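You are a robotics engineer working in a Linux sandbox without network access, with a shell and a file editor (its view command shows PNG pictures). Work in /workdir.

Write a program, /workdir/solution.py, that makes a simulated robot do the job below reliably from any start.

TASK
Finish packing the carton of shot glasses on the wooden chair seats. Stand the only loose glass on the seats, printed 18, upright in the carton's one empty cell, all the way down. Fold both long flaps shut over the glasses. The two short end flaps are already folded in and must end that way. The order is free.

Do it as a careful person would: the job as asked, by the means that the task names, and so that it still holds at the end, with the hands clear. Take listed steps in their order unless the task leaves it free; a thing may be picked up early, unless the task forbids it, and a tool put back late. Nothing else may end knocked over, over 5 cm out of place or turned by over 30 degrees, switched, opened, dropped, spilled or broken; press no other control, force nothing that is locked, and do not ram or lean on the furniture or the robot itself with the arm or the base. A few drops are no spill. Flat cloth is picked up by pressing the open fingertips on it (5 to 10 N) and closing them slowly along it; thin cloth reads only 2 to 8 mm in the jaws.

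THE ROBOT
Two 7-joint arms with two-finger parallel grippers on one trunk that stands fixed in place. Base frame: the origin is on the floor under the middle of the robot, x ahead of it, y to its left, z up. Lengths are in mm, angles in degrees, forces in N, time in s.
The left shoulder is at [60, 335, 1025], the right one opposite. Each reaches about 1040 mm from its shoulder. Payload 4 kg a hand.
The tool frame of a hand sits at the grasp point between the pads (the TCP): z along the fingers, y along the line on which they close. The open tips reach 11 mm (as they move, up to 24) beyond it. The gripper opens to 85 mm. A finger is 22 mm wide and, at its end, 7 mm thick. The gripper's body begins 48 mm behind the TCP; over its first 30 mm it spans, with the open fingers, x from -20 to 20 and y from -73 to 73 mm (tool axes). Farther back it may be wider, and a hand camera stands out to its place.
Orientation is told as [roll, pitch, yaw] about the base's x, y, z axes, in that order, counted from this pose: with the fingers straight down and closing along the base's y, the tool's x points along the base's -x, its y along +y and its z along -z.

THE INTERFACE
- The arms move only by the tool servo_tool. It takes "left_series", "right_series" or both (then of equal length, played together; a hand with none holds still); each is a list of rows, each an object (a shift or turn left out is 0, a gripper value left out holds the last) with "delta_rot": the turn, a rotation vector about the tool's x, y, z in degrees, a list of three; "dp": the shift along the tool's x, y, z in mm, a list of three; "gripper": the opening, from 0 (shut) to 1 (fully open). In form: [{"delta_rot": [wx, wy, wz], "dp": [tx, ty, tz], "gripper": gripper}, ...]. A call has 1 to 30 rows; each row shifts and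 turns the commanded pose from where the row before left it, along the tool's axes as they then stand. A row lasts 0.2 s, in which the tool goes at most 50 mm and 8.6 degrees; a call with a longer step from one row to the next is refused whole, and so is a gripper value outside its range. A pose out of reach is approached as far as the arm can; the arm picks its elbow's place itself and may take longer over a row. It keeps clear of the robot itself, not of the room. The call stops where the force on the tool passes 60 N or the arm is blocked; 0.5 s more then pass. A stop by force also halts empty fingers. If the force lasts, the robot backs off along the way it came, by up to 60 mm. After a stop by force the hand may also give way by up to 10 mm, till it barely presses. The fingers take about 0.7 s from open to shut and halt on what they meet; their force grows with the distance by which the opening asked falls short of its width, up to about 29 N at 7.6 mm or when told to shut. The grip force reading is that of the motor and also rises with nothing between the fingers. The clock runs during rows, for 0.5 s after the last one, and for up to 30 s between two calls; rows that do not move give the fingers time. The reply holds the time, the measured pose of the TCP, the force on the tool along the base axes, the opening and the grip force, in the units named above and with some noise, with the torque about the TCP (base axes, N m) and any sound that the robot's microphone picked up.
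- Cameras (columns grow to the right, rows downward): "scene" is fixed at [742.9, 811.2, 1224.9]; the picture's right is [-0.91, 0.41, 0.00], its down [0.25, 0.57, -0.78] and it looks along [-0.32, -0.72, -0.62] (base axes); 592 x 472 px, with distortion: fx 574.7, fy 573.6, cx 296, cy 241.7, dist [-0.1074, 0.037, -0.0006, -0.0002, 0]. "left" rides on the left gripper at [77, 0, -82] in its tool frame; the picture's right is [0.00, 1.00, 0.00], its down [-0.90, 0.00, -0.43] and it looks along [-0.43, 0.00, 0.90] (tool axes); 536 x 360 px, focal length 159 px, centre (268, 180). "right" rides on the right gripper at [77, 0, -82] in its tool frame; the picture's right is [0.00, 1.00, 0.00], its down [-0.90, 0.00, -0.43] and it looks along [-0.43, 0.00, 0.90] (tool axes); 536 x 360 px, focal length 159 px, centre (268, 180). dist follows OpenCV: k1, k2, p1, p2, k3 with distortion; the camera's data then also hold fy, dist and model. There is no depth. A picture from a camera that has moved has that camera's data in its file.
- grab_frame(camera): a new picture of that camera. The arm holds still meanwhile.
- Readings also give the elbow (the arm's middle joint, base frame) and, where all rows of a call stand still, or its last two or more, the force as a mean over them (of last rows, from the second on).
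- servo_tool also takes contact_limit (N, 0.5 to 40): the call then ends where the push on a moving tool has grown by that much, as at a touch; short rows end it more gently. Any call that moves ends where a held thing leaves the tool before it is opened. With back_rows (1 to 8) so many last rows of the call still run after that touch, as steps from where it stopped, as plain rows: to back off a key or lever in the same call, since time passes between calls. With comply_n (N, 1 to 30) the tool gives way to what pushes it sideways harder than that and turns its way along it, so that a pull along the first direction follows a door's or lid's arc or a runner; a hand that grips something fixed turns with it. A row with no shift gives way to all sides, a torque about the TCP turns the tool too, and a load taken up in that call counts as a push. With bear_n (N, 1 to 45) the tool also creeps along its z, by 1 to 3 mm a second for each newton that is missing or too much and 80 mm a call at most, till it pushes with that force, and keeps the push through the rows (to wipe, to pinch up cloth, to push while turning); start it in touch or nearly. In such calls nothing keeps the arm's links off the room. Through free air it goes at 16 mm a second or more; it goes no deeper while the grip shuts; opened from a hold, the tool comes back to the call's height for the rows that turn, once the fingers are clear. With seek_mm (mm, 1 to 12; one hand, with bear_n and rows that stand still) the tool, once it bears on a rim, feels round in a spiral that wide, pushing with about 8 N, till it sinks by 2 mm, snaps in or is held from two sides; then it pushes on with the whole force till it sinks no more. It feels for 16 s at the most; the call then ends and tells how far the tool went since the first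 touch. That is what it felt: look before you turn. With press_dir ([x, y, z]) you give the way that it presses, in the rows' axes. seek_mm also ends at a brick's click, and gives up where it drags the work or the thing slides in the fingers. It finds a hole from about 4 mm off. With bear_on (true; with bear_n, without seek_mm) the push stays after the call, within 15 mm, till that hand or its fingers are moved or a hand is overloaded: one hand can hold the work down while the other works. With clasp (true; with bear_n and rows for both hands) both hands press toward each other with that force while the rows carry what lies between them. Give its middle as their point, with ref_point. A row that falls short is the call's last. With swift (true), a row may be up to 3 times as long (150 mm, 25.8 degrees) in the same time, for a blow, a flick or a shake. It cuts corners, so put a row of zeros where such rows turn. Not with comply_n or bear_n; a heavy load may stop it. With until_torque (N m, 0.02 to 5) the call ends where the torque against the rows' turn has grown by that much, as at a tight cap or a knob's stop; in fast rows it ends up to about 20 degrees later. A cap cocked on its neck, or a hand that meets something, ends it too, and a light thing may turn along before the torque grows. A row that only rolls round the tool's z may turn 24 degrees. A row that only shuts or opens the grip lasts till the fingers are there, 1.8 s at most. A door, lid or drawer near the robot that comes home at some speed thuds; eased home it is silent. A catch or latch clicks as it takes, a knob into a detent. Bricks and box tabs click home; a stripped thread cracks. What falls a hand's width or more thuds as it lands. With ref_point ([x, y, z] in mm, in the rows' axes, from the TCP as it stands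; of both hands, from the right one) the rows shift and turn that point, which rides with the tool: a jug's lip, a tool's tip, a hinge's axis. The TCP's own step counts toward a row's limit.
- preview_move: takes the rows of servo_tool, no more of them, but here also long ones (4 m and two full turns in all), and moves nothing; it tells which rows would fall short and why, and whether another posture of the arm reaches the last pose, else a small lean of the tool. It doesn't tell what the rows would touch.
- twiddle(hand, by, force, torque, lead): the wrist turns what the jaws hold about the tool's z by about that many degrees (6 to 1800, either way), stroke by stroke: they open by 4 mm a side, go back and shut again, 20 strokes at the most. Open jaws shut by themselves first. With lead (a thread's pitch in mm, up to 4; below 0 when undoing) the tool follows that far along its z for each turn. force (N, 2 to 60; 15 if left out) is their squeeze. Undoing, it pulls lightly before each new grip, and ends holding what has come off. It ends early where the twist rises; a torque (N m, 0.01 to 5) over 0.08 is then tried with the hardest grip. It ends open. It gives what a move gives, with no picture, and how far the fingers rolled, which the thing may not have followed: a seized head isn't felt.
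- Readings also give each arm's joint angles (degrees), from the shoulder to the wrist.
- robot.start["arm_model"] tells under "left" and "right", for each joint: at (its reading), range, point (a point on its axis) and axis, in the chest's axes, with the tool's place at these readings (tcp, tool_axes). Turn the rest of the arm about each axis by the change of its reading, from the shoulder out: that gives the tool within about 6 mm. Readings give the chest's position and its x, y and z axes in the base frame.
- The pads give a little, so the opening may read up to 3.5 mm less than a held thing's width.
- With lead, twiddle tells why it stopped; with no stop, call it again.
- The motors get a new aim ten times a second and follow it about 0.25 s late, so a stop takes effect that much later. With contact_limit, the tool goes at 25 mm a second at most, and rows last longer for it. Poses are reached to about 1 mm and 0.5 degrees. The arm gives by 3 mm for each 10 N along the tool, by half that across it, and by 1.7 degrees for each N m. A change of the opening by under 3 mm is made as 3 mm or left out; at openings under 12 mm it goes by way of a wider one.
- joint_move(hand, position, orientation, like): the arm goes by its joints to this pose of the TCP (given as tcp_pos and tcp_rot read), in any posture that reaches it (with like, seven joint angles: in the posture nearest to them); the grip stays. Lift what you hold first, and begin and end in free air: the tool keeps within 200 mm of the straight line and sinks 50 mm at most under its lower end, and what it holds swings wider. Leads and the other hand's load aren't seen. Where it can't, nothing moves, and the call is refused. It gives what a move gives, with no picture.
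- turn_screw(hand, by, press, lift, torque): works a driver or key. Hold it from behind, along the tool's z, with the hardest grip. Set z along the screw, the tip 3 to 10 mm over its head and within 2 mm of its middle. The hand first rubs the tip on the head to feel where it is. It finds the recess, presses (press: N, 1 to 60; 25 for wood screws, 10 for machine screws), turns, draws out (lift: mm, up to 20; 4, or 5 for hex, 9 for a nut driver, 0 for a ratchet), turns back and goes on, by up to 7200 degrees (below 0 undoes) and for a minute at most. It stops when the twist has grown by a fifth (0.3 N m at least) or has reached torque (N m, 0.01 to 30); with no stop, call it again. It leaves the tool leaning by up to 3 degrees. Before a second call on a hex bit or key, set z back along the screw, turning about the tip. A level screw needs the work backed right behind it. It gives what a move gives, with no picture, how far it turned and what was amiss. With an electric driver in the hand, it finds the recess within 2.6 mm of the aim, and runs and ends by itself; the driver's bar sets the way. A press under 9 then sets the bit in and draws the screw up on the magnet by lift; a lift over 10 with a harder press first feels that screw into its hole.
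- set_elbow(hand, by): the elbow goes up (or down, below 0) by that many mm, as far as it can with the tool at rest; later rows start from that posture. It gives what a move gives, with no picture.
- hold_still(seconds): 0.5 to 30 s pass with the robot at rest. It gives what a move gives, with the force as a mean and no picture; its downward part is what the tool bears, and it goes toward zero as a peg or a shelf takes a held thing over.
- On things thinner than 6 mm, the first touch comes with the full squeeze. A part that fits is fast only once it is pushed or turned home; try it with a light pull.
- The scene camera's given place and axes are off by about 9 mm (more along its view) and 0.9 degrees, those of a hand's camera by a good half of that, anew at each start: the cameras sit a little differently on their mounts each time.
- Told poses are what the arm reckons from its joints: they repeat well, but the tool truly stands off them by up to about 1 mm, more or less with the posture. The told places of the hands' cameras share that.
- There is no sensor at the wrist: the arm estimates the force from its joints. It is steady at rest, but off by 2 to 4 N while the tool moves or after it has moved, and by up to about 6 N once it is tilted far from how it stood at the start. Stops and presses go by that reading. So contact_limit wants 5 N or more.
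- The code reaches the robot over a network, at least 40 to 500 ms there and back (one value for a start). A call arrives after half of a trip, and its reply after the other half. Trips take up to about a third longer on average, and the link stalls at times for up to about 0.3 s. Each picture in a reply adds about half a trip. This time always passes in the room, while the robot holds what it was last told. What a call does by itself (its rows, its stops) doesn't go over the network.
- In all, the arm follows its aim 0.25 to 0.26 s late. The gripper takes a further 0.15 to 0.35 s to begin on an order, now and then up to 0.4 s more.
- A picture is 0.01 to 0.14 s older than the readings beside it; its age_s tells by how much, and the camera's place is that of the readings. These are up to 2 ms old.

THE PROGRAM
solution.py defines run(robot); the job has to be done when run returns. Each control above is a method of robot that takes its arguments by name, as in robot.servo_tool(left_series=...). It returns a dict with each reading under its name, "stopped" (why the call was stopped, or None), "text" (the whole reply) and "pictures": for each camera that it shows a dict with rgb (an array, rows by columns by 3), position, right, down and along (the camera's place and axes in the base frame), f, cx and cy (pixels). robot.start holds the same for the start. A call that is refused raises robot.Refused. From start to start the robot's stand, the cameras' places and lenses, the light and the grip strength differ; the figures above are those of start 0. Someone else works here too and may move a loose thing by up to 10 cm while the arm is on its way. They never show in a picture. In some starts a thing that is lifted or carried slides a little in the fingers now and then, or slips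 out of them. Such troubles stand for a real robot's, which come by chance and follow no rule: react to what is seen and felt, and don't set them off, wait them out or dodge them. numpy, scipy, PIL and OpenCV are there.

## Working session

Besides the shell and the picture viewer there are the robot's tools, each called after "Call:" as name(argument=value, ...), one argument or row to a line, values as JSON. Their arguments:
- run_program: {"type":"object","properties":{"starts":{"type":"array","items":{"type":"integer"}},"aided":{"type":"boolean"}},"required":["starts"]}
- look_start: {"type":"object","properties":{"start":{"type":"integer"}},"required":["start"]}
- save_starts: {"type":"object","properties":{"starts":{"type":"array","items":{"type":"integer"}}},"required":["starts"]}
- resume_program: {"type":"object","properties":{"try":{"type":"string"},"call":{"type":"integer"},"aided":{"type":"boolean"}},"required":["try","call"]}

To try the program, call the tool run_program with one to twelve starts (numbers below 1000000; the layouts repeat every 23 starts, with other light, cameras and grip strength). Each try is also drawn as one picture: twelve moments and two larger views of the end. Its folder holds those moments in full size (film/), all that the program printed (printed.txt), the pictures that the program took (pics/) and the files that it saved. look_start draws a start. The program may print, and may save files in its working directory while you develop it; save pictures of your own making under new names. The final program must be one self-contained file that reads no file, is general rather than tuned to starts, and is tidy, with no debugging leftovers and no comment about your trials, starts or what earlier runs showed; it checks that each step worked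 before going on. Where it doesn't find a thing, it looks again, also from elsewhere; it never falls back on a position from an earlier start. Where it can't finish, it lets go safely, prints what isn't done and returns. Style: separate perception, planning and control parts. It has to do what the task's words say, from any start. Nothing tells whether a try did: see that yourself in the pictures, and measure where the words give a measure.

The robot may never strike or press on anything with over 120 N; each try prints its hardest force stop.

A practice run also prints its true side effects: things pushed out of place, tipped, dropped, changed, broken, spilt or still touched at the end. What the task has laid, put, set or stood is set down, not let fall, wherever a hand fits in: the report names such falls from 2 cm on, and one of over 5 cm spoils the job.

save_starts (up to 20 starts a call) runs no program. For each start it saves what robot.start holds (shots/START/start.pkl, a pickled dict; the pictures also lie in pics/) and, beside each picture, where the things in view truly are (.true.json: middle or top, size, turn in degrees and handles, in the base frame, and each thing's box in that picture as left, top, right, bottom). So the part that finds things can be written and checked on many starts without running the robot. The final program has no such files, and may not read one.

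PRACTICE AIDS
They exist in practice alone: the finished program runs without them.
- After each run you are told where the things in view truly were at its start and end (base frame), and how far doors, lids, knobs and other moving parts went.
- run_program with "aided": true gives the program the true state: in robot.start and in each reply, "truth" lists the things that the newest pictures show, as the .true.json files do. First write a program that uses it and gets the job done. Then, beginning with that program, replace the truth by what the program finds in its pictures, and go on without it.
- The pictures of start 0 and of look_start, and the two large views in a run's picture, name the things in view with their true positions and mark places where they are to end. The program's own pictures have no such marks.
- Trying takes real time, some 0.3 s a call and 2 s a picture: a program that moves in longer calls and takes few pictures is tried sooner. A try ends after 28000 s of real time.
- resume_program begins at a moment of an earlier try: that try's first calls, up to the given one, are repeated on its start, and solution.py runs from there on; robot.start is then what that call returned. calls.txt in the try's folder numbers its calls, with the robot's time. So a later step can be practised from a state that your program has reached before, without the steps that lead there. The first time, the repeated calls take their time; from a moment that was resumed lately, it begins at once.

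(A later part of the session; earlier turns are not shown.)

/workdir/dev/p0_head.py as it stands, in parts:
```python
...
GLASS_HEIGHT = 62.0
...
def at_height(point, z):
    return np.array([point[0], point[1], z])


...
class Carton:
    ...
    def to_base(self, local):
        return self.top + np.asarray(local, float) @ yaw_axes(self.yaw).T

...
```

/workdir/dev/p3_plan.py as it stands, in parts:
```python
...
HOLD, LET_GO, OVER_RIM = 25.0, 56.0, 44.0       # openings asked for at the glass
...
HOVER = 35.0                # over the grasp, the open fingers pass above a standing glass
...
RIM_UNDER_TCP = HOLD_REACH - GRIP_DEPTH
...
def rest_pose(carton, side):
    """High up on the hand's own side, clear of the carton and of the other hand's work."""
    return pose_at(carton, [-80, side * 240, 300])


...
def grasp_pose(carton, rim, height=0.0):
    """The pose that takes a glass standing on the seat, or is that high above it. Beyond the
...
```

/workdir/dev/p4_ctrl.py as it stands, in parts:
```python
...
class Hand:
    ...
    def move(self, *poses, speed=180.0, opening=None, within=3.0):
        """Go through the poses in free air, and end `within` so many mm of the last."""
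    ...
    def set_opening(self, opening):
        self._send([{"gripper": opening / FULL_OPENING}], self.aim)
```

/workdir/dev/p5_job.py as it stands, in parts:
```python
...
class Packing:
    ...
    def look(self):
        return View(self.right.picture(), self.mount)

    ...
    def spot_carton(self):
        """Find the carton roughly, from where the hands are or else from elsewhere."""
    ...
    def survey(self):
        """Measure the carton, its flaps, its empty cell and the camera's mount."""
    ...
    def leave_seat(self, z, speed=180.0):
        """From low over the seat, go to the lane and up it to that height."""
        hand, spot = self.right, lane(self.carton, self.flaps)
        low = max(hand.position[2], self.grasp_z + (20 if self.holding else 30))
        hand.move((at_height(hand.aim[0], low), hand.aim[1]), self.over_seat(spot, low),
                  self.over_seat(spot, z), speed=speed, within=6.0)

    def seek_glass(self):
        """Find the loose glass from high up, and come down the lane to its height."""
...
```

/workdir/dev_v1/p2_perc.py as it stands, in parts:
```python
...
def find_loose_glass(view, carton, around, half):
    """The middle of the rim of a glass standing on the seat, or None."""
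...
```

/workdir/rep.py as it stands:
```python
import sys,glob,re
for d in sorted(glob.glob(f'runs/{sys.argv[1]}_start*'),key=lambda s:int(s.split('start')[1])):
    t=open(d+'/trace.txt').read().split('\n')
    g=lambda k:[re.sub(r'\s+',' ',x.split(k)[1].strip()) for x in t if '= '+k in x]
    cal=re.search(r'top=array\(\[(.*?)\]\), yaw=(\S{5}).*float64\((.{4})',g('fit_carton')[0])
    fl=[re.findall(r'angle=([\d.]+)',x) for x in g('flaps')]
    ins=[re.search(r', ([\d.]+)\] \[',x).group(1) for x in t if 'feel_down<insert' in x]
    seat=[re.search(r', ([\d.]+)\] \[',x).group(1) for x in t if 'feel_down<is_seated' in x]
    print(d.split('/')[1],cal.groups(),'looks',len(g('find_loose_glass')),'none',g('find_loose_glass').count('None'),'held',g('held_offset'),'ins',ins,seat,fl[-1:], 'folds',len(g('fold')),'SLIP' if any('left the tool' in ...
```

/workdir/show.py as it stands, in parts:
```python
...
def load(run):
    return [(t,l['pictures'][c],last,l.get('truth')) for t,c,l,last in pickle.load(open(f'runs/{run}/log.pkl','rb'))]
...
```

```bash
cd /workdir && python3 rep.py 009; python3 rep.py 008; grep -h "find_loose" runs/009_start{24,4,5}/trace.txt
```

```text
009_start0 ('539.8, 70.4, 450.5', '-0.13', '0.75') looks 3 none 0 held ['[ -0.1 -0.2 -11.5]'] ins ['462.0'] ['469.0'] [['4.5', '9.0']] folds 2 
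009_start2 ('540.2, 119.1, 451. ', '0.059', '0.86') looks 3 none 0 held ['[ -0.1 0.2 -11.1]'] ins ['461.5'] ['469.0'] [['4.5', '12.0']] folds 2 
009_start3 ('540.2, 70.6, 450.5', '-0.29', '0.81') looks 3 none 0 held ['[ -0.7 0.1 -11.3]'] ins ['462.3'] ['469.1'] [['6.0', '12.0']] folds 2 
009_start4 ('490.4, 120. , 450.6', '-0.13', '0.85') looks 3 none 0 held ['[ -0.7 0.2 -11.7]'] ins ['461.8'] ['468.7'] [['6.0', '13.5']] folds 2 
009_start5 ('539.9, 120. , 450.4', '-0.10', '0.83') looks 3 none 0 held ['[ -0. -1.1 -10.3]'] ins ['461.8'] ['469.2'] [['4.5', '12.0']] folds 2 
009_start24 ('490.6, 119.7, 450.6', '0.107', '0.85') looks 3 none 0 held ['[ -0.5 -1.4 -12.3]'] ins ['462.3'] ['469.4'] [['4.5', '12.0']] folds 2 
008_start23 ('540.6, 70.5, 451.6', '0.002', '0.84') looks 3 none 0 held ['[ -0.7 -0.4 -11.5]'] ins ['462.7'] ['469.3'] [['4.5', '10.5']] folds 2 
008_start24 ('490.4, 119.8, 450.4', '-0.02', '0.86') looks 4 none 0 held ['[ 0.5 -0.5 -12.1]'] ins ['462.4'] ['469.3'] [['6.0', '9.0']] folds 2 
008_start25 ('540. , 119.8, 450.8', '0.115', '0.77') looks 4 none 0 held ['[ -0.1 0.5 -10.9]'] ins ['461.8'] ['468.7'] [['4.5', '9.0']] folds 2 
008_start26 ('540.7, 69.1, 451.3', '0.238', '0.75') looks 3 none 0 held ['[ -0.1 0. -10.8]'] ins ['462.7'] ['469.6'] [['6.0', '10.5']] folds 2 
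008_start27 ('489.8, 120.8, 451.8', '0.066', '0.82') looks 3 none 0 held ['[ -0.4 -0.8 -11.2]'] ins ['461.6'] ['468.8'] [['4.5', '10.5']] folds 2 
008_start28 ('539.8, 119.9, 450.5', '0.099', '0.77') looks 3 none 0 held ['[ -0.4 -0.7 -11.8]'] ins ['461.9'] ['468.6'] [['4.5', '7.5']] folds 2 
008_start29 ('539.9, 69.6, 450.9', '0.010', '0.77') looks 3 none 0 held ['[ -0.4 -0.2 -11. ]'] ins ['461.6'] ['468.7'] [['4.5', '12.0']] folds 2 
008_start30 ('490.3, 119.8, 451.2', '0.038', '0.84') looks 3 none 0 held ['[ -0.1 -0.4 -10.7]'] ins ['461.9'] ['468.9'] [['4.5', '7.5']] folds 2 
008_start31 ('539.1, 119.6, 450.5', '0.037', '0.75') looks 3 none 0 held ['[ -1.2 -1.2 -10.4]'] ins ['461.6'] ['468.6'] [['4.5', '9.0']] folds 2 
008_start32 ('539.3, 69.6, 451. ', '0.087', '0.85') looks 3 none 0 held ['[ 0.4 -0.2 -11.1]'] ins ['461.9'] ['468.8'] [['4.5', '10.5']] folds 2 
   = find_loose_glass [ 440.8 -200.5  442.5]
   = find_loose_glass [ 441.2 -200.4  442.5]
   = find_loose_glass [ 441.3 -200.6  442.5]
   = find_loose_glass [ 439.6 -200.1  442.6]
   = find_loose_glass [ 441.  -200.7  441.7]
   = find_loose_glass [ 440.6 -200.7  442.4]
   = find_loose_glass [ 489.5 -200.2  442.4]
   = find_loose_glass [ 490.5 -199.9  442.3]
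   = find_loose_glass [ 490.6 -200.1  442.3]
```

```bash
cd /workdir && cat > dev/p8_scen.py <<'E'


# DEV ONLY: scenario, the robot first carries the glass to another spot
_plain=run
def run(robot):
    job=Packing(robot); job.spot_carton(); job.survey()
    key=(int(round(job.carton.top[0]/50)),int(round((job.carton.top[1]-20)/50)))
    target={(11,1):[48,-345,0],(10,2):[15,-395,0],(11,2):[-35,-418,0]}[key]
    goal=job.carton.to_base(target)
    rim=job.seek_glass(); h=job.right
    axes=grasp_pose(job.carton,goal)[1]
    def P(p,z): return at_height(p,job.carton.seat_z+GLASS_HEIGHT+z)-RIM_UNDER_TCP*axes[:,2],axes
    h.move(grasp_pose(job.carton,rim,HOVER))
    rim=find_loose_glass(job.look(),job.carton,h.position,150)
    h.move(P(rim,35)); h.move(P(rim,0),speed=40); h.set_opening(HOLD)
    h.move(P(rim,15),P(goal,15),P(goal,0.5),speed=50); h.set_opening(85); h.move(P(goal,35))
    job.leave_seat(700)
    h.move(rest_pose(job.carton,-1))
    start=dict(h.reading); start['pictures']=robot.start['pictures']
    class R:
        Refused=robot.Refused
        def __getattr__(s,n): return start if n=='start' else getattr(robot,n)
    _plain(R())
E
cat > build.sh <<'E'
#!/bin/bash
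cd /workdir; cat dev/p0_head.py dev/p1_perc.py dev/p2_perc.py dev/p3_plan.py dev/p4_ctrl.py dev/p5_job.py > solution.py
[ -n "$1" -a "$1" != final ] && cat dev/$1 >> solution.py
[ "$1" = final ] || cat dev/p9_dev.py >> solution.py
python3 -m py_compile solution.py
E
./build.sh p8_scen.py
```

```text
(no output)
```

Call:
run_program(
  starts=[0,1,2],
  aided=true,
)

```text
start 0: the program ran to its end; ended at 164 s after 93 calls; force stops 0; side effects: none; picture: runs/010_start0/film.png
truly, at the start (base frame, mm): glass middle [490.0, -250.0, 413.0], turned 180.0 degrees; carton b wide flap middle [540.0, -32.0, 499.0], turned to 112.0 degrees (shut 0.0, open 170.0); carton b narrow flap middle [540.0, 166.0, 483.0], turned to 112.0 degrees (shut 0.0, open 170.0); ring light head middle [652.0, -385.0, 813.0], turned to 0.0 degrees (shut -55.0, open 8.0); carton b near dust flap middle [449.0, 70.0, 450.0], turned to -0.0 degrees (shut 0.0, open 125.0); glass middle [458.0, 125.0, 416.0], turned 120.0 degrees; glass middle [513.0, 125.0, 416.0], turned 37.0 degrees; glass middle [568.0, 125.0, 416.0], turned -109.0 degrees; glass middle [458.0, 70.0, 416.0], turned -144.0 degrees; divider middle [540.0, 70.0, 413.0], turned 180.0 degrees; glass middle [623.0, 125.0, 416.0], turned 33.0 degrees; carton b far dust flap middle [631.0, 70.0, 450.0], turned to -0.0 degrees (shut 0.0, open 125.0); carton middle [540.0, 70.0, 416.0], turned 180.0 degrees; glass middle [568.0, 70.0, 416.0], turned -118.0 degrees; smallest bag pack middle [733.0, 275.0, 438.0]; short bag pack middle [720.0, 270.0, 422.0], turned -94.0 degrees
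truly, at the end (base frame, mm): glass middle [514.0, 71.0, 416.0], turned 136.0 degrees; carton b wide flap middle [540.0, 36.0, 452.0], turned to -0.0 degrees (shut 0.0, open 170.0); carton b narrow flap middle [540.0, 120.0, 452.0], turned to -0.0 degrees (shut 0.0, open 170.0); ring light head middle [652.0, -385.0, 813.0], turned to 0.1 degrees (shut -55.0, open 8.0); glass middle [645.0, 600.0, 781.0], turned -85.0 degrees; carton b near dust flap middle [449.0, 70.0, 450.0], turned to -0.0 degrees (shut 0.0, open 125.0); glass middle [715.0, 600.0, 781.0], turned -73.0 degrees; glass middle [458.0, 15.0, 416.0], turned -18.0 degrees; glass middle [458.0, 125.0, 416.0], turned 120.0 degrees; glass middle [513.0, 15.0, 416.0], turned -173.0 degrees; glass middle [513.0, 125.0, 416.0], turned 37.0 degrees; glass middle [568.0, 15.0, 416.0], turned -115.0 degrees; glass middle [568.0, 125.0, 416.0], turned -109.0 degrees; right wooden chair middle [660.0, -289.0, 495.0], turned 178.0 degrees; glass middle [458.0, 70.0, 416.0], turned -144.0 degrees; smallest bag pack middle [733.0, 275.0, 438.0]
truly, parts that move: carton b wide flap turns from 0 (shut) to 170 (open) degrees: 112 at the start, -0 to 112 on the way, -0 at the end; carton b narrow flap turns from 0 (shut) to 170 (open) degrees: 112 at the start, -0 to 112 on the way, -0 at the end; ring light head turns from -55 (shut) to 8 (open) degrees: 0 at the start, 0 to 0.1 on the way, 0.1 at the end; carton b near dust flap turns from 0 (shut) to 125 (open) degrees: -0 at the start, -0 to -0 on the way, -0 at the end; carton b far dust flap turns from 0 (shut) to 125 (open) degrees: -0 at the start, -0 to -0 on the way, -0 at the end; ring light power button slides from 0 (shut) to 2 (open) mm: -0 at the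 start, -0 to -0 on the way, -0 at the end
Done: the glass stands in its cell and both long flaps are shut.

start 1: the program crashed; ended at 34 s after 22 calls; force stops 0; side effects: none; picture: runs/010_start1/film.png
truly, at the start (base frame, mm): glass middle [440.0, -200.0, 413.0], turned 180.0 degrees; carton B second row middle cell top [463.0, 120.0, 385.0], turned 180.0 degrees; carton b wide flap middle [490.0, 18.0, 499.0], turned to 112.0 degrees (shut 0.0, open 170.0); carton b narrow flap middle [490.0, 216.0, 483.0], turned to 112.0 degrees (shut 0.0, open 170.0); ring light head middle [602.0, -335.0, 813.0], turned to 0.0 degrees (shut -55.0, open 8.0); right wooden chair middle [610.0, -239.0, 495.0], turned 178.0 degrees; ring light middle [628.0, -309.0, 556.0], turned 180.0 degrees; carton b near dust flap middle [399.0, 120.0, 450.0], turned to -0.0 degrees (shut 0.0, open 125.0); glass middle [463.0, 175.0, 416.0], turned 37.0 degrees; glass middle [408.0, 175.0, 416.0], turned 120.0 degrees; glass middle [518.0, 175.0, 416.0], turned -109.0 degrees; carton b far dust flap middle [581.0, 120.0, 450.0], turned to -0.0 degrees (shut 0.0, open 125.0); glass middle [573.0, 175.0, 416.0], turned 33.0 degrees; divider middle [490.0, 120.0, 413.0], turned 180.0 degrees; ring light power button middle [584.0, -322.0, 406.0], slid to -0.0 (shut 0.0, open 2.0); glass middle [408.0, 120.0, 416.0], turned -144.0 degrees
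truly, at the end (base frame, mm): glass middle [466.0, -227.0, 413.0], turned -180.0 degrees; carton B second row middle cell top [463.0, 120.0, 385.0], turned 180.0 degrees; carton b wide flap middle [490.0, 18.0, 499.0], turned to 112.0 degrees (shut 0.0, open 170.0); carton b narrow flap middle [490.0, 216.0, 483.0], turned to 112.0 degrees (shut 0.0, open 170.0); ring light power button middle [584.0, -322.0, 406.0], slid to -0.0 (shut 0.0, open 2.0); right wooden chair middle [610.0, -239.0, 495.0], turned 178.0 degrees; ring light middle [628.0, -309.0, 556.0], turned 180.0 degrees; glass middle [463.0, 65.0, 416.0], turned -173.0 degrees; glass middle [518.0, 65.0, 416.0], turned -115.0 degrees; glass middle [408.0, 65.0, 416.0], turned -18.0 degrees; glass middle [573.0, 65.0, 416.0], turned -33.0 degrees; divider middle [490.0, 120.0, 413.0], turned 180.0 degrees; carton middle [490.0, 120.0, 416.0], turned 180.0 degrees; glass middle [518.0, 120.0, 416.0], turned -118.0 degrees; carton b near dust flap middle [399.0, 120.0, 450.0], turned to -0.0 degrees (shut 0.0, open 125.0); ring light head middle [602.0, -335.0, 813.0], turned to 0.0 degrees (shut -55.0, open 8.0)
truly, parts that move: carton b wide flap turns from 0 (shut) to 170 (open) degrees: 112 at the start, 112 to 112 on the way, 112 at the end; carton b narrow flap turns from 0 (shut) to 170 (open) degrees: 112 at the start, 112 to 112 on the way, 112 at the end; ring light head turns from -55 (shut) to 8 (open) degrees: 0 at the start, 0 to 0 on the way, 0 at the end; carton b near dust flap turns from 0 (shut) to 125 (open) degrees: -0 at the start, -0 to -0 on the way, -0 at the end; carton b far dust flap turns from 0 (shut) to 125 (open) degrees: -0 at the start, -0 to -0 on the way, -0 at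 the end; ring light power button slides from 0 (shut) to 2 (open) mm: -0 at the start, -0 to -0 on the way, -0 at the end
Traceback (most recent call last):
  File "solution.py", line 1002, in run
    try: _run(Spy())
         ~~~~^^^^^^^
  File "solution.py", line 961, in run
    h.move(P(rim,15),P(goal,15),P(goal,0.5),speed=50); h.set_opening(85); h.move(P(goal,35))
    ~~~~~~^^^^^^^^^^^^^^^^^^^^^^^^^^^^^^^^^^^^^^^^^^^
  File "solution.py", line 616, in move
    raise Stopped(self.reading["stopped"])
<run_path>.Stopped: stopped in row 9 (right hand): the held thing left the tool; the commanded pose is now the measured one

start 2: the program ran to its end; ended at 104 s after 74 calls; force stops 0; side effects: glass was dropped, not set down; picture: runs/010_start2/film.png
truly, at the start (base frame, mm): glass middle [490.0, -200.0, 413.0], turned 180.0 degrees; carton B second row middle cell top [513.0, 120.0, 385.0], turned 180.0 degrees; carton b wide flap middle [540.0, 18.0, 499.0], turned to 112.0 degrees (shut 0.0, open 170.0); carton b narrow flap middle [540.0, 216.0, 483.0], turned to 112.0 degrees (shut 0.0, open 170.0); ring light head middle [652.0, -335.0, 813.0], turned to 0.0 degrees (shut -55.0, open 8.0); right wooden chair middle [660.0, -239.0, 495.0], turned 178.0 degrees; carton b near dust flap middle [449.0, 120.0, 450.0], turned to -0.0 degrees (shut 0.0, open 125.0); ring light middle [678.0, -309.0, 556.0], turned 180.0 degrees; glass middle [458.0, 175.0, 416.0], turned 120.0 degrees; glass middle [513.0, 175.0, 416.0], turned 37.0 degrees; glass middle [513.0, 65.0, 416.0], turned -173.0 degrees; glass middle [568.0, 65.0, 416.0], turned -115.0 degrees; glass middle [458.0, 65.0, 416.0], turned -18.0 degrees; glass middle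 [568.0, 175.0, 416.0], turned -109.0 degrees; glass middle [623.0, 65.0, 416.0], turned -33.0 degrees; glass middle [458.0, 120.0, 416.0], turned -144.0 degrees
truly, at the end (base frame, mm): glass middle [507.0, -45.0, 406.0], turned 170.0 degrees; carton B second row middle cell top [513.0, 120.0, 385.0], turned 180.0 degrees; carton b wide flap middle [540.0, 18.0, 499.0], turned to 111.8 degrees (shut 0.0, open 170.0); carton b narrow flap middle [540.0, 216.0, 483.0], turned to 112.0 degrees (shut 0.0, open 170.0); ring light head middle [652.0, -335.0, 813.0], turned to 0.1 degrees (shut -55.0, open 8.0); carton b near dust flap middle [449.0, 120.0, 450.0], turned to -0.0 degrees (shut 0.0, open 125.0); glass middle [458.0, 65.0, 416.0], turned -18.0 degrees; glass middle [458.0, 175.0, 416.0], turned 120.0 degrees; glass middle [513.0, 65.0, 416.0], turned -173.0 degrees; glass middle [513.0, 175.0, 416.0], turned 37.0 degrees; glass middle [568.0, 65.0, 416.0], turned -115.0 degrees; glass middle [568.0, 175.0, 416.0], turned -109.0 degrees; right wooden chair middle [660.0, -239.0, 495.0], turned 178.0 degrees; glass middle [458.0, 120.0, 416.0], turned -144.0 degrees; smallest bag pack middle [733.0, 325.0, 438.0]; ring light middle [678.0, -309.0, 556.0], turned 180.0 degrees
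truly, parts that move: carton b wide flap turns from 0 (shut) to 170 (open) degrees: 112 at the start, 111.8 to 112 on the way, 111.8 at the end; carton b narrow flap turns from 0 (shut) to 170 (open) degrees: 112 at the start, 112 to 112 on the way, 112 at the end; ring light head turns from -55 (shut) to 8 (open) degrees: 0 at the start, 0 to 0.1 on the way, 0.1 at the end; carton b near dust flap turns from 0 (shut) to 125 (open) degrees: -0 at the start, -0 to -0 on the way, -0 at the end; carton b far dust flap turns from 0 (shut) to 125 (open) degrees: -0 at the start, -0 to -0 on the way, -0 at the end; bottom cabinet door turns from 0 (shut) to 92 (open) degrees: -0 at the start, -0 to -0 on the way, -0 at the end; ring light power button slides from 0 (shut) to 2 (open) mm: -0 at the start, -0 to -0 on the way, -0 at the end
The glass slipped out (stopped in row 6 (right hand): the held thing left the tool; the commanded pose is now the measured one); looking for it.
Stopped: no glass was found standing on the seats.
Not done: the glass is not in its cell; the long flaps are not both shut.
```

```bash
cd /workdir && for s in 0 1 2; do echo == $s; sed -n '18,200p' runs/010_start$s/trace.txt | grep -v "look_from<survey\|search_carton\|fit_carton\|find_flaps\|find_empty" | cut -c1-230 | sed 's/<pack_glass//; s/ \[\]$//' | head -$([ $s = 2 ] && echo 70 || echo 45); done
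```

```text
== 0
14 move<look_from<seek_glass 22.2 r [509.0, -134.4, 601.9] [0.0, -0.3, -44.9] F [0.0, 1.6, 1.0] o 85.2 0.1 
15 pic look_from<seek_glass
   = find_loose_glass [ 489.2 -249.4  443.3]
16 move<seek_glass 25.7 r [495.3, -144.1, 490.5] [0.0, 0.1, -0.2] F [1.9, 0.3, 1.6] o 85.2 0.0 
17 move<<module> 27.1 r [488.3, -249.3, 490.8] [0.2, 0.0, -0.1] F [1.3, 1.0, 2.3] o 85.2 0.1 
18 pic <module><_run_code
   = find_loose_glass [ 490.5 -249.6  442.1]
19 move<<module> 29.0 r [488.0, -250.1, 489.6] [-0.1, -16.9, -0.3] F [1.4, 2.4, 1.2] o 85.2 0.0 
20 move<<module> 30.7 r [486.8, -249.2, 454.3] [-0.1, -17.0, -0.3] F [0.2, 2.5, 2.4] o 85.2 0.1 
21 set_opening<<module><_run_code 32.3 r [487.0, -249.2, 454.8] [-0.2, -17.0, -0.2] F [0.4, 2.4, 2.8] o 50.4 29.1 
22 move<<module> 35.8 r [585.0, -274.7, 455.4] [-0.1, -17.0, -0.3] F [1.2, 2.8, 2.5] o 50.4 28.4 
23 set_opening<<module><_run_code 37.4 r [584.6, -274.9, 455.4] [-0.1, -17.0, 0.2] F [0.5, 2.6, 2.0] o 85.2 0.0 
24 move<<module> 38.4 r [584.8, -275.5, 490.2] [0.1, -17.0, -0.2] F [2.0, 1.6, 1.9] o 85.2 0.1 
25 move<leave_seat 41.6 r [494.4, -144.8, 701.1] [0.1, -0.1, 0.0] F [0.3, 1.6, 0.8] o 85.2 0.2 
26 move<<module> 42.9 r [459.8, -170.3, 751.7] [0.1, 0.0, 0.0] F [1.4, 1.6, -1.0] o 85.2 0.1 
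27 move<survey 45.8 l [463.5, 312.4, 748.6] [0.0, 0.0, 0.0] F [-0.4, 0.7, -0.9] o 85.2 0.1 
40 move<look_from<seek_glass 65.8 r [509.6, -135.0, 601.5] [-0.1, -0.1, -44.9] F [0.8, 1.8, 1.2] o 85.2 0.1 
41 pic look_from<seek_glass
   = find_loose_glass [ 586.9 -275.2  442.9]
42 move<seek_glass 69.2 r [494.6, -144.6, 489.6] [-0.1, 0.0, -0.1] F [1.0, 2.4, 2.4] o 85.2 0.0 
43 move<grasp 71.5 r [584.6, -275.7, 490.2] [0.0, -16.6, 0.0] F [1.5, 2.8, 2.1] o 85.2 0.1 
44 pic grasp
   = find_loose_glass [ 588.7 -275.5  442.8]
45 feel_down<grasp 74.5 r [585.5, -274.8, 454.3] [0.1, -17.1, -0.2] F [0.2, 1.4, 2.5] o 85.2 0.2 
46 pic grasp
   = find_loose_glass [ 589.1 -275.3  442.5]
47 set_opening<grasp 76.6 r [585.7, -274.9, 454.5] [0.0, -17.4, -0.1] F [2.5, 0.6, 1.9] o 50.4 29.1 
48 move<set_down 79.5 r [494.1, -144.7, 474.8] [-0.1, -17.3, -0.1] F [0.3, 1.2, 0.3] o 50.4 29.0 
49 feel_down<set_down 82.4 r [495.0, -143.8, 454.5] [0.0, -17.4, -0.1] F [0.9, 0.7, 4.0] o 50.4 28.4 stopped in row 11 (right hand): the force on the tool changed by as much as was 
50 feel_down<set_down 83.5 r [494.4, -144.3, 457.4] [-0.1, -17.3, -0.1] F [2.4, 0.3, 1.5] o 50.4 29.2 
51 feel_down<set_down 85.1 r [494.0, -144.0, 454.6] [-0.1, -17.3, -0.1] F [1.1, 3.0, 4.3] o 50.4 29.0 stopped in row 4 (right hand): the force on the tool changed by as much as was a
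52 set_opening<set_down 86.7 r [494.9, -143.6, 454.5] [0.0, -17.4, -0.1] F [2.2, 1.3, 2.9] o 85.2 0.1 
53 move<move_to_height<set_down 88.0 r [494.5, -145.0, 489.8] [0.0, -17.3, -0.1] F [0.2, 0.8, 3.1] o 85.2 0.0 
54 move<grasp 89.4 r [494.0, -144.6, 489.6] [0.2, -0.2, -0.2] F [1.9, 2.1, 2.5] o 85.2 0.2 
55 pic grasp
   = find_loose_glass [ 497.7 -143.9  442.1]
56 feel_down<grasp 92.5 r [497.9, -143.3, 455.1] [-0.2, 0.0, -0.2] F [1.1, 2.2, 3.0] o 85.2 0.0 
57 pic grasp
   = find_loose_glass [ 497.7 -144.2  442.4]
58 set_opening<grasp 94.7 r [498.0, -143.6, 454.6] [-0.2, 0.0, -0.2] F [2.3, 1.5, 2.7] o 50.4 28.9 
59 move<leave_seat<carry 97.9 r [494.4, -144.4, 636.6] [-0.2, 0.0, -0.2] F [1.8, 1.7, 0.6] o 50.4 29.0 
60 move<carry 100.5 r [512.9, 70.0, 637.3] [0.0, 0.2, -45.2] F [-0.4, 2.1, 1.7] o 50.4 29.4 
61 pic carry
   = track_carton True
62 move<carry 103.0 r [513.7, 70.1, 535.3] [0.1, 0.3, -45.2] F [2.2, 1.6, 2.3] o 50.4 28.6 
== 1
14 move<look_from<seek_glass 22.6 r [461.5, -85.1, 601.6] [0.3, -0.1, -44.9] F [0.6, -1.2, 0.3] o 85.1 0.0 
15 pic look_from<seek_glass
   = find_loose_glass [ 441.  -201.1  443. ]
16 move<seek_glass 25.8 r [446.8, -93.6, 489.8] [-0.1, 0.1, 0.2] F [0.0, -0.2, 0.5] o 85.1 0.0 
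17 move<<module> 27.2 r [440.7, -201.5, 489.7] [0.1, 0.0, 0.2] F [-0.9, -0.9, 0.3] o 85.1 0.0 
18 pic <module><_run_code
   = find_loose_glass [ 442.3 -200.5  441.9]
19 move<<module> 28.5 r [441.0, -201.2, 489.5] [-0.2, -10.6, 0.1] F [-1.0, -0.7, -0.1] o 85.1 0.0 
20 move<<module> 30.1 r [440.4, -200.5, 454.6] [-0.2, -10.6, 0.1] F [-0.2, 1.2, 0.1] o 85.1 0.0 
21 set_opening<<module><_run_code 31.7 r [440.5, -200.5, 455.1] [-0.2, -10.7, 0.1] F [-0.2, 0.7, 0.3] o 50.4 23.2 
22 move<<module> 33.9 r [478.9, -245.5, 469.0] [-0.1, -10.6, 0.1] F [0.2, -0.5, 0.5] o 24.9 0.3 stopped in row 9 (right hand): the held thing left the tool; the commanded pose 
== 2
14 move<look_from<seek_glass 18.8 r [510.0, -85.1, 600.5] [0.1, -0.1, -45.2] F [0.6, -0.9, 0.0] o 85.2 0.1 
15 pic look_from<seek_glass
   = find_loose_glass [ 489.8 -201.3  442.1]
16 move<seek_glass 22.1 r [495.0, -93.1, 489.1] [0.1, -0.1, 0.0] F [1.1, -0.2, 1.1] o 85.2 0.1 
17 move<<module> 23.6 r [489.1, -201.5, 489.0] [0.2, -0.2, 0.1] F [1.0, 0.7, -0.3] o 85.2 0.1 
18 pic <module><_run_code
   = find_loose_glass [ 489.8 -201.   442.1]
19 move<<module> 24.6 r [489.7, -201.1, 489.8] [-0.3, -1.1, 0.0] F [0.7, 0.3, -0.3] o 85.2 0.1 
20 move<<module> 26.2 r [489.2, -201.5, 453.7] [0.1, -1.2, 0.1] F [1.1, 1.8, 0.1] o 85.2 0.0 
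21 set_opening<<module><_run_code 27.5 r [489.0, -201.5, 453.9] [0.1, -1.2, 0.1] F [0.7, 1.8, 0.6] o 50.4 28.0 
22 move<<module> 30.9 r [506.0, -298.9, 455.4] [0.1, -1.2, 0.1] F [0.6, 0.3, -1.4] o 50.4 28.0 
23 set_opening<<module><_run_code 32.3 r [505.4, -299.0, 455.6] [0.1, -1.2, 0.1] F [0.8, 0.2, -0.7] o 85.2 0.0 
24 move<<module> 33.1 r [505.5, -298.8, 490.0] [0.1, -1.3, 0.1] F [0.3, -1.0, 0.5] o 85.2 0.1 
25 move<leave_seat 36.4 r [495.5, -92.1, 699.6] [-0.3, -0.1, -0.1] F [1.5, -1.2, 0.2] o 85.2 0.0 
26 move<<module> 37.4 r [460.4, -120.7, 750.0] [-0.3, -0.2, -0.1] F [0.1, -0.2, 0.6] o 85.2 0.2 
27 move<survey 39.9 l [465.6, 359.4, 738.3] [-0.2, 0.5, -2.1] F [2.8, -1.0, 0.0] o 85.2 0.1 
40 move<look_from<seek_glass 56.7 r [508.4, -85.5, 599.8] [0.2, -0.1, -45.3] F [-0.1, -0.9, -0.4] o 85.2 0.1 
41 pic look_from<seek_glass
   = find_loose_glass None
42 move<look_from<seek_glass 59.2 r [448.7, -170.1, 600.7] [0.1, 0.1, -0.1] F [-1.5, 0.9, -0.9] o 85.2 0.1 
43 pic look_from<seek_glass
   = find_loose_glass [ 506.5 -300.8  442.1]
44 move<seek_glass 61.6 r [495.5, -92.4, 487.6] [0.1, 0.2, -0.2] F [-0.2, -0.1, 1.0] o 85.2 0.1 
45 move<grasp 64.0 r [506.4, -300.7, 489.0] [-0.1, -1.9, -0.1] F [1.1, 0.0, 1.6] o 85.2 0.0 
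46 pic grasp
   = find_loose_glass [ 506.8 -299.2  442. ]
47 feel_down<grasp 66.6 r [506.3, -299.1, 453.7] [-0.3, -1.8, -0.1] F [0.0, 0.1, 1.2] o 85.2 0.1 
48 pic grasp
   = find_loose_glass [ 507.  -299.2  442.1]
49 set_opening<grasp 68.4 r [506.3, -299.2, 454.0] [-0.3, -1.8, -0.1] F [-0.2, -0.2, 1.6] o 50.4 28.0 
50 move<set_down 71.7 r [494.2, -93.5, 473.5] [-0.1, -1.9, -0.2] F [0.5, -1.6, -0.6] o 50.4 28.3 
51 feel_down<set_down 74.5 r [495.1, -93.1, 454.0] [-0.2, -1.9, -0.1] F [-0.2, -1.0, -1.2] o 50.4 28.0 stopped in row 11 (right hand): the force on the tool changed by as much as was 
52 feel_down<set_down 75.5 r [495.1, -93.4, 457.1] [-0.2, -1.9, -0.2] F [-0.1, -0.6, -2.3] o 50.4 27.9 
53 feel_down<set_down 76.9 r [495.0, -93.1, 453.9] [-0.2, -1.9, -0.2] F [-1.4, -0.3, -1.9] o 50.4 27.7 stopped in row 4 (right hand): the force on the tool changed by as much as was a
54 set_opening<set_down 78.3 r [495.1, -93.1, 453.9] [-0.2, -1.9, -0.1] F [-1.1, -0.1, -2.1] o 85.2 0.1 
55 move<move_to_height<set_down 79.5 r [494.9, -93.2, 488.9] [-0.2, -2.0, -0.2] F [1.1, 0.3, 1.1] o 85.2 0.0 
56 move<grasp 80.2 r [494.0, -92.7, 489.0] [0.1, 0.0, -0.1] F [0.9, -0.5, 0.0] o 85.2 0.1 
57 pic grasp
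   = find_loose_glass [495.5 -93.4 442. ]
58 feel_down<grasp 82.9 r [494.7, -93.7, 454.1] [0.1, -0.1, -0.2] F [-0.6, -1.3, -1.0] o 85.2 0.1 
59 pic grasp
   = find_loose_glass [495.4 -93.3 442.1]
60 set_opening<grasp 84.5 r [494.9, -93.7, 454.2] [0.1, -0.1, -0.2] F [-0.6, -1.3, -0.6] o 50.4 27.5 
61 move<leave_seat<carry 87.2 r [494.6, -93.0, 637.9] [0.0, 0.1, -0.2] F [0.8, -0.7, 0.5] o 50.4 27.9 
62 move<carry 88.8 r [506.3, 31.8, 638.5] [-0.2, 0.3, -26.7] F [1.2, 0.9, 0.2] o 24.8 0.1 stopped in row 6 (right hand): the held thing left the tool; the commanded pose  ['heard']
63 move<move_to_height<after_slip 90.6 r [506.5, 31.7, 638.6] [-0.3, 0.3, -26.7] F [1.1, 0.7, 0.9] o 84.8 0.1 
64 after_slip 92.7 r [506.5, 31.7, 638.6] [-0.3, 0.3, -26.7] F [1.2, 0.7, 0.9] o 84.8 0.0 
65 move<look_from<seek_glass 94.0 r [508.7, -85.6, 600.0] [0.1, 0.3, -45.2] F [1.0, 1.4, 0.1] o 84.8 0.0 
66 pic look_from<seek_glass
   = find_loose_glass None
67 move<look_from<seek_glass 96.7 r [448.6, -170.7, 600.0] [0.0, 0.1, -0.1] F [0.9, -1.3, 0.4] o 84.8 0.2 
68 pic look_from<seek_glass
   = find_loose_glass None
69 move<look_from<seek_glass 98.7 r [569.3, -49.8, 599.8] [-0.1, 0.3, -0.2] F [1.8, -1.0, 1.7] o 84.8 0.1 
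70 pic look_from<seek_glass
   = find_loose_glass None
71 move<look_from<seek_glass 100.8 r [519.2, 79.4, 670.5] [-0.1, 0.0, -0.2] F [2.1, -0.4, 0.7] o 84.8 0.1 
72 pic look_from<seek_glass
   = find_loose_glass None
73 move<withdraw 103.5 r [458.7, -120.4, 749.5] [0.2, -0.2, -0.2] F [-0.3, 0.6, 0.3] o 84.8 0.0 
74 move<withdraw 104.4 l [461.4, 359.6, 751.2] [-0.1, 0.2, -0.3] F [2.0, 1.5, -0.7] o 85.2 0.0 
```

View /workdir/runs/010_start2/film.png

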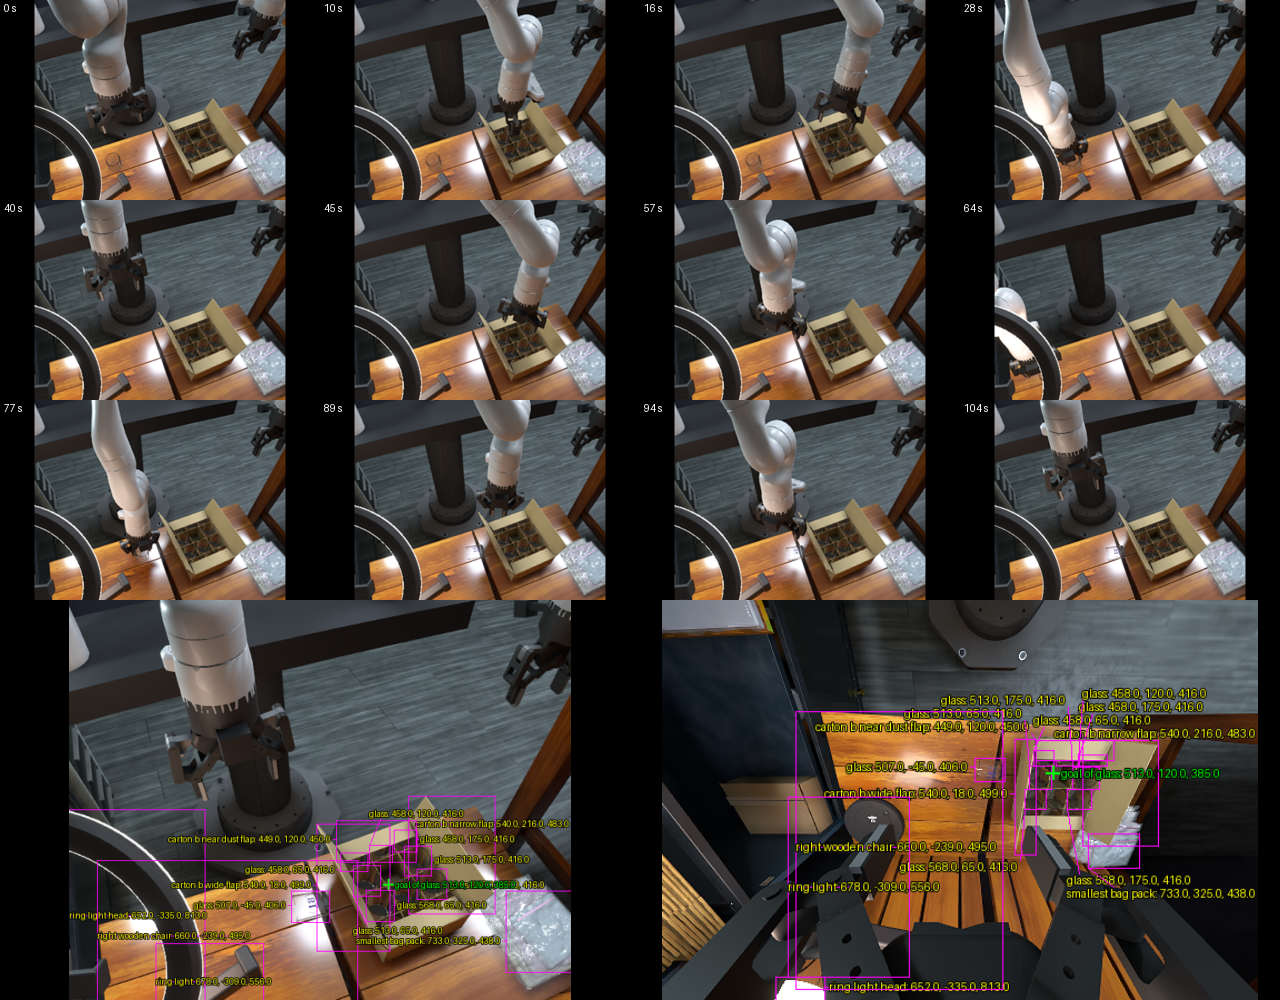

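```bash
cd /workdir && python3 - <<'E'
import pickle,numpy as np
log=pickle.load(open('runs/010_start2/log.pkl','rb'))
print(log[61][2]['text'][:900])
print([ (k) for k in log[61][2]])
for i in (58,59,60,61,62,63,65):
    r=log[i][2]
    g=[t for t in r.get('truth',[]) if 'glass'==t.get('name') and (t.get('middle') or [0,0])[1]<40]
    print(i+1,r.get('time_s'),r.get('right_tcp_pos'),g)
log=pickle.load(open('runs/010_start1/log.pkl','rb'))
print(log[21][2]['text'][:500])
E
grep held_offset runs/010_start0/trace.txt; ls runs; cat runs/010_start2/calls.txt | sed -n 58,66p | cut -c1-200
```

```text
time_s: 88.8
left_tcp_pos: [466.4, 359.1, 739.8]
left_tcp_rot: [-0.2, 0.4, -2.1]
left_force: [0.3, -1.2, -0.7]
left_ft_torque: [0.25, 0.01, -0.04]
left_opening: 85.2
left_gripper_force: 0.1
left_joint angles: [-24.1, 46.7, -28.9, 113.1, 42.0, 31.5, 147.7]
left_elbow: [334.7, 460.0, 1316.1]
right_tcp_pos: [506.3, 31.8, 638.5]
right_tcp_rot: [-0.2, 0.3, -26.7]
right_force: [1.2, 0.9, 0.2]
right_ft_torque: [-0.12, 0.14, 0.01]
right_opening: 24.8
right_gripper_force: 0.1
right_joint angles: [31.4, 67.2, -14.1, 76.0, 20.4, 39.7, 100.3]
right_elbow: [392.8, -133.1, 1190.1]
right joints allow a turn about the tool's z of: [330.0, -100.0]
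chest position: [0.1, -0.2, 1024.8]
chest axes: [[1.0, -0.0001, 0.0], [0.0001, 1.0, 0.0], [0.0, 0.0, 1.0]]
heard: thud
stopped in row 6 (right hand): the held thing left the tool; the commanded pose is now the measured one
['stopped', 'text', 'time_s', 'left_tcp_pos', 'left_tcp_rot', 'left_force', 'left_ft_torque', 'left_opening', 'left_gripper_force', 'left_joint angles', 'left_elbow', 'right_tcp_pos', 'right_tcp_rot', 'right_force', 'right_ft_torque', 'right_opening', 'right_gripper_force', 'right_joint angles', 'right_elbow', "right joints allow a turn about the tool's z of", 'chest position', 'chest axes', 'heard', 'stopped in row 6 (right hand)', 'truth', 'pictures']
59 None None [{'name': 'glass', 'centre': [495.0, -93.0, 413.0], 'size': [51.0, 51.0, 62.0], 'yaw': 174.0, 'tilt': 0, 'foot_top_z': [382.0, 444.0]}, {'name': 'glass', 'centre': [513.0, 65.0, 416.0], 'size': [51.0, 51.0, 62.0], 'yaw': -173.0, 'tilt': 0, 'foot_top_z': [385.0, 447.0]}, {'name': 'glass', 'centre': [458.0, 65.0, 416.0], 'size': [51.0, 51.0, 62.0], 'yaw': -18.0, 'tilt': 0, 'foot_top_z': [385.0, 447.0]}, {'name': 'glass', 'centre': [568.0, 65.0, 416.0], 'size': [51.0, 51.0, 62.0], 'yaw': -115.0, 'tilt': 0, 'foot_top_z': [385.0, 447.0]}, {'name': 'glass', 'centre': [623.0, 65.0, 416.0], 'size': [51.0, 51.0, 62.0], 'yaw': -33.0, 'tilt': 0, 'foot_top_z': [385.0, 447.0]}, {'name': 'glass', 'centre': [458.0, 120.0, 416.0], 'size': [51.0, 51.0, 62.0], 'yaw': -144.0, 'tilt': 0, 'foot_top_z': [385.0, 447.0]}, {'name': 'glass', 'centre': [568.0, 120.0, 416.0], 'size': [51.0, 51.0, 62.0], 'yaw': -118.0, 'tilt': 0, 'foot_top_z': [385.0, 447.0]}, {'name': 'glass', 'centre': [623.0, 120.0, 416.0], 'size': [51.0, 51.0, 62.0], 'yaw': 96.0, 'tilt': 0, 'foot_top_z': [385.0, 447.0]}]
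60 84.5 [494.9, -93.7, 454.2] [{'name': 'glass', 'centre': [495.0, -93.0, 413.0], 'size': [51.0, 51.0, 62.0], 'yaw': 174.0, 'tilt': 0, 'foot_top_z': [382.0, 444.0]}, {'name': 'glass', 'centre': [513.0, 65.0, 416.0], 'size': [51.0, 51.0, 62.0], 'yaw': -173.0, 'tilt': 0, 'foot_top_z': [385.0, 447.0]}, {'name': 'glass', 'centre': [458.0, 65.0, 416.0], 'size': [51.0, 51.0, 62.0], 'yaw': -18.0, 'tilt': 0, 'foot_top_z': [385.0, 447.0]}, {'name': 'glass', 'centre': [568.0, 65.0, 416.0], 'size': [51.0, 51.0, 62.0], 'yaw': -115.0, 'tilt': 0, 'foot_top_z': [385.0, 447.0]}, {'name': 'glass', 'centre': [623.0, 65.0, 416.0], 'size': [51.0, 51.0, 62.0], 'yaw': -33.0, 'tilt': 0, 'foot_top_z': [385.0, 447.0]}, {'name': 'glass', 'centre': [458.0, 120.0, 416.0], 'size': [51.0, 51.0, 62.0], 'yaw': -144.0, 'tilt': 0, 'foot_top_z': [385.0, 447.0]}, {'name': 'glass', 'centre': [568.0, 120.0, 416.0], 'size': [51.0, 51.0, 62.0], 'yaw': -118.0, 'tilt': 0, 'foot_top_z': [385.0, 447.0]}, {'name': 'glass', 'centre': [623.0, 120.0, 416.0], 'size': [51.0, 51.0, 62.0], 'yaw': 96.0, 'tilt': 0, 'foot_top_z': [385.0, 447.0]}]
61 87.2 [494.6, -93.0, 637.9] [{'name': 'glass', 'centre': [495.0, -93.0, 597.0], 'size': [51.0, 51.0, 62.0], 'yaw': 174.0, 'tilt': 0, 'foot_top_z': [566.0, 628.0]}, {'name': 'glass', 'centre': [513.0, 65.0, 416.0], 'size': [51.0, 51.0, 62.0], 'yaw': -173.0, 'tilt': 0, 'foot_top_z': [385.0, 447.0]}, {'name': 'glass', 'centre': [458.0, 65.0, 416.0], 'size': [51.0, 51.0, 62.0], 'yaw': -18.0, 'tilt': 0, 'foot_top_z': [385.0, 447.0]}, {'name': 'glass', 'centre': [568.0, 65.0, 416.0], 'size': [51.0, 51.0, 62.0], 'yaw': -115.0, 'tilt': 0, 'foot_top_z': [385.0, 447.0]}, {'name': 'glass', 'centre': [623.0, 65.0, 416.0], 'size': [51.0, 51.0, 62.0], 'yaw': -33.0, 'tilt': 0, 'foot_top_z': [385.0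, 447.0]}, {'name': 'glass', 'centre': [458.0, 120.0, 416.0], 'size': [51.0, 51.0, 62.0], 'yaw': -144.0, 'tilt': 0, 'foot_top_z': [385.0, 447.0]}, {'name': 'glass', 'centre': [568.0, 120.0, 416.0], 'size': [51.0, 51.0, 62.0], 'yaw': -118.0, 'tilt': 0, 'foot_top_z': [385.0, 447.0]}, {'name': 'glass', 'centre': [623.0, 120.0, 416.0], 'size': [51.0, 51.0, 62.0], 'yaw': 96.0, 'tilt': 0, 'foot_top_z': [385.0, 447.0]}]
62 88.8 [506.3, 31.8, 638.5] [{'name': 'glass', 'centre': [503.0, -45.0, 406.0], 'size': [51.0, 51.0, 62.0], 'yaw': 170.0, 'tilt': 87, 'foot_top_z': [377.0, 435.0]}, {'name': 'glass', 'centre': [513.0, 65.0, 416.0], 'size': [51.0, 51.0, 62.0], 'yaw': -173.0, 'tilt': 0, 'foot_top_z': [385.0, 447.0]}, {'name': 'glass', 'centre': [458.0, 65.0, 416.0], 'size': [51.0, 51.0, 62.0], 'yaw': -18.0, 'tilt': 0, 'foot_top_z': [385.0, 447.0]}, {'name': 'glass', 'centre': [568.0, 65.0, 416.0], 'size': [51.0, 51.0, 62.0], 'yaw': -115.0, 'tilt': 0, 'foot_top_z': [385.0, 447.0]}, {'name': 'glass', 'centre': [458.0, 120.0, 416.0], 'size': [51.0, 51.0, 62.0], 'yaw': -144.0, 'tilt': 0, 'foot_top_z': [385.0, 447.0]}, {'name': 'glass', 'centre': [568.0, 120.0, 416.0], 'size': [51.0, 51.0, 62.0], 'yaw': -118.0, 'tilt': 0, 'foot_top_z': [385.0, 447.0]}, {'name': 'glass', 'centre': [623.0, 65.0, 416.0], 'size': [51.0, 51.0, 62.0], 'yaw': -33.0, 'tilt': 0, 'foot_top_z': [385.0, 447.0]}, {'name': 'glass', 'centre': [513.0, 175.0, 416.0], 'size': [51.0, 51.0, 62.0], 'yaw': 37.0, 'tilt': 0, 'foot_top_z': [385.0, 447.0]}, {'name': 'glass', 'centre': [623.0, 120.0, 416.0], 'size': [51.0, 51.0, 62.0], 'yaw': 96.0, 'tilt': 0, 'foot_top_z': [385.0, 447.0]}]
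63 90.6 [506.5, 31.7, 638.6] [{'name': 'glass', 'centre': [507.0, -45.0, 406.0], 'size': [51.0, 51.0, 62.0], 'yaw': 170.0, 'tilt': 87, 'foot_top_z': [373.0, 438.0]}, {'name': 'glass', 'centre': [513.0, 65.0, 416.0], 'size': [51.0, 51.0, 62.0], 'yaw': -173.0, 'tilt': 0, 'foot_top_z': [385.0, 447.0]}, {'name': 'glass', 'centre': [458.0, 65.0, 416.0], 'size': [51.0, 51.0, 62.0], 'yaw': -18.0, 'tilt': 0, 'foot_top_z': [385.0, 447.0]}, {'name': 'glass', 'centre': [568.0, 65.0, 416.0], 'size': [51.0, 51.0, 62.0], 'yaw': -115.0, 'tilt': 0, 'foot_top_z': [385.0, 447.0]}, {'name': 'glass', 'centre': [458.0, 120.0, 416.0], 'size': [51.0, 51.0, 62.0], 'yaw': -144.0, 'tilt': 0, 'foot_top_z': [385.0, 447.0]}, {'name': 'glass', 'centre': [568.0, 120.0, 416.0], 'size': [51.0, 51.0, 62.0], 'yaw': -118.0, 'tilt': 0, 'foot_top_z': [385.0, 447.0]}, {'name': 'glass', 'centre': [623.0, 65.0, 416.0], 'size': [51.0, 51.0, 62.0], 'yaw': -33.0, 'tilt': 0, 'foot_top_z': [385.0, 447.0]}, {'name': 'glass', 'centre': [513.0, 175.0, 416.0], 'size': [51.0, 51.0, 62.0], 'yaw': 37.0, 'tilt': 0, 'foot_top_z': [385.0, 447.0]}, {'name': 'glass', 'centre': [623.0, 120.0, 416.0], 'size': [51.0, 51.0, 62.0], 'yaw': 96.0, 'tilt': 0, 'foot_top_z': [385.0, 447.0]}]
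64 92.7 [506.5, 31.7, 638.6] [{'name': 'glass', 'centre': [507.0, -45.0, 406.0], 'size': [51.0, 51.0, 62.0], 'yaw': 170.0, 'tilt': 87, 'foot_top_z': [373.0, 438.0]}, {'name': 'glass', 'centre': [513.0, 65.0, 416.0], 'size': [51.0, 51.0, 62.0], 'yaw': -173.0, 'tilt': 0, 'foot_top_z': [385.0, 447.0]}, {'name': 'glass', 'centre': [458.0, 65.0, 416.0], 'size': [51.0, 51.0, 62.0], 'yaw': -18.0, 'tilt': 0, 'foot_top_z': [385.0, 447.0]}, {'name': 'glass', 'centre': [568.0, 65.0, 416.0], 'size': [51.0, 51.0, 62.0], 'yaw': -115.0, 'tilt': 0, 'foot_top_z': [385.0, 447.0]}, {'name': 'glass', 'centre': [458.0, 120.0, 416.0], 'size': [51.0, 51.0, 62.0], 'yaw': -144.0, 'tilt': 0, 'foot_top_z': [385.0, 447.0]}, {'name': 'glass', 'centre': [568.0, 120.0, 416.0], 'size': [51.0, 51.0, 62.0], 'yaw': -118.0, 'tilt': 0, 'foot_top_z': [385.0, 447.0]}, {'name': 'glass', 'centre': [623.0, 65.0, 416.0], 'size': [51.0, 51.0, 62.0], 'yaw': -33.0, 'tilt': 0, 'foot_top_z': [385.0, 447.0]}, {'name': 'glass', 'centre': [513.0, 175.0, 416.0], 'size': [51.0, 51.0, 62.0], 'yaw': 37.0, 'tilt': 0, 'foot_top_z': [385.0, 447.0]}, {'name': 'glass', 'centre': [623.0, 120.0, 416.0], 'size': [51.0, 51.0, 62.0], 'yaw': 96.0, 'tilt': 0, 'foot_top_z': [385.0, 447.0]}]
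66 None None [{'name': 'glass', 'centre': [507.0, -45.0, 406.0], 'size': [51.0, 51.0, 62.0], 'yaw': 170.0, 'tilt': 87, 'foot_top_z': [373.0, 438.0]}, {'name': 'glass', 'centre': [513.0, 65.0, 416.0], 'size': [51.0, 51.0, 62.0], 'yaw': -173.0, 'tilt': 0, 'foot_top_z': [385.0, 447.0]}, {'name': 'glass', 'centre': [458.0, 65.0, 416.0], 'size': [51.0, 51.0, 62.0], 'yaw': -18.0, 'tilt': 0, 'foot_top_z': [385.0, 447.0]}, {'name': 'glass', 'centre': [568.0, 65.0, 416.0], 'size': [51.0, 51.0, 62.0], 'yaw': -115.0, 'tilt': 0, 'foot_top_z': [385.0, 447.0]}, {'name': 'glass', 'centre': [623.0, 65.0, 416.0], 'size': [51.0, 51.0, 62.0], 'yaw': -33.0, 'tilt': 0, 'foot_top_z': [385.0, 447.0]}, {'name': 'glass', 'centre': [458.0, 120.0, 416.0], 'size': [51.0, 51.0, 62.0], 'yaw': -144.0, 'tilt': 0, 'foot_top_z': [385.0, 447.0]}, {'name': 'glass', 'centre': [568.0, 120.0, 416.0], 'size': [51.0, 51.0, 62.0], 'yaw': -118.0, 'tilt': 0, 'foot_top_z': [385.0, 447.0]}, {'name': 'glass', 'centre': [623.0, 120.0, 416.0], 'size': [51.0, 51.0, 62.0], 'yaw': 96.0, 'tilt': 0, 'foot_top_z': [385.0, 447.0]}]
time_s: 33.9
left_tcp_pos: [413.3, 367.8, 752.1]
left_tcp_rot: [0.0, 0.0, 0.0]
left_force: [-0.3, 1.5, 0.9]
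left_ft_torque: [-0.18, 0.05, 0.06]
left_opening: 85.1
left_gripper_force: 0.1
left_joint angles: [-27.6, 41.9, -29.9, 123.3, 47.6, 26.8, 140.2]
left_elbow: [304.2, 465.0, 1340.0]
right_tcp_pos: [478.9, -245.5, 469.0]
right_tcp_rot: [-0.1, -10.6, 0.1]
right_force: [0.2, -0.5, 0.5]
right_ft_torque: [0.2, 0.08, 0.06]
right_opening: 24.9
right_gripper_force: 0.3
right_joint angles: [26.0, 83.
63 pic held_offset<w<insert<pack_glass
   = held_offset [ -0.5  -0.3 -11.2]
003_start2
004_start2
005_start2
006_start0
006_start1
006_start3
006_start4
006_start5
006_start6
006_start7
006_start8
007_start1
008_start23
008_start24
008_start25
008_start26
008_start27
008_start28
008_start29
008_start30
008_start31
008_start32
009_start0
009_start2
009_start24
009_start3
009_start4
009_start5
010_start0
010_start1
010_start2
58 82.9 s servo_tool
59 82.9 s grab_frame
60 84.5 s servo_tool
61 87.2 s servo_tool
62 88.8 s servo_tool
63 90.6 s servo_tool
64 92.7 s hold_still
65 94.0 s servo_tool
66 94.1 s grab_frame
```

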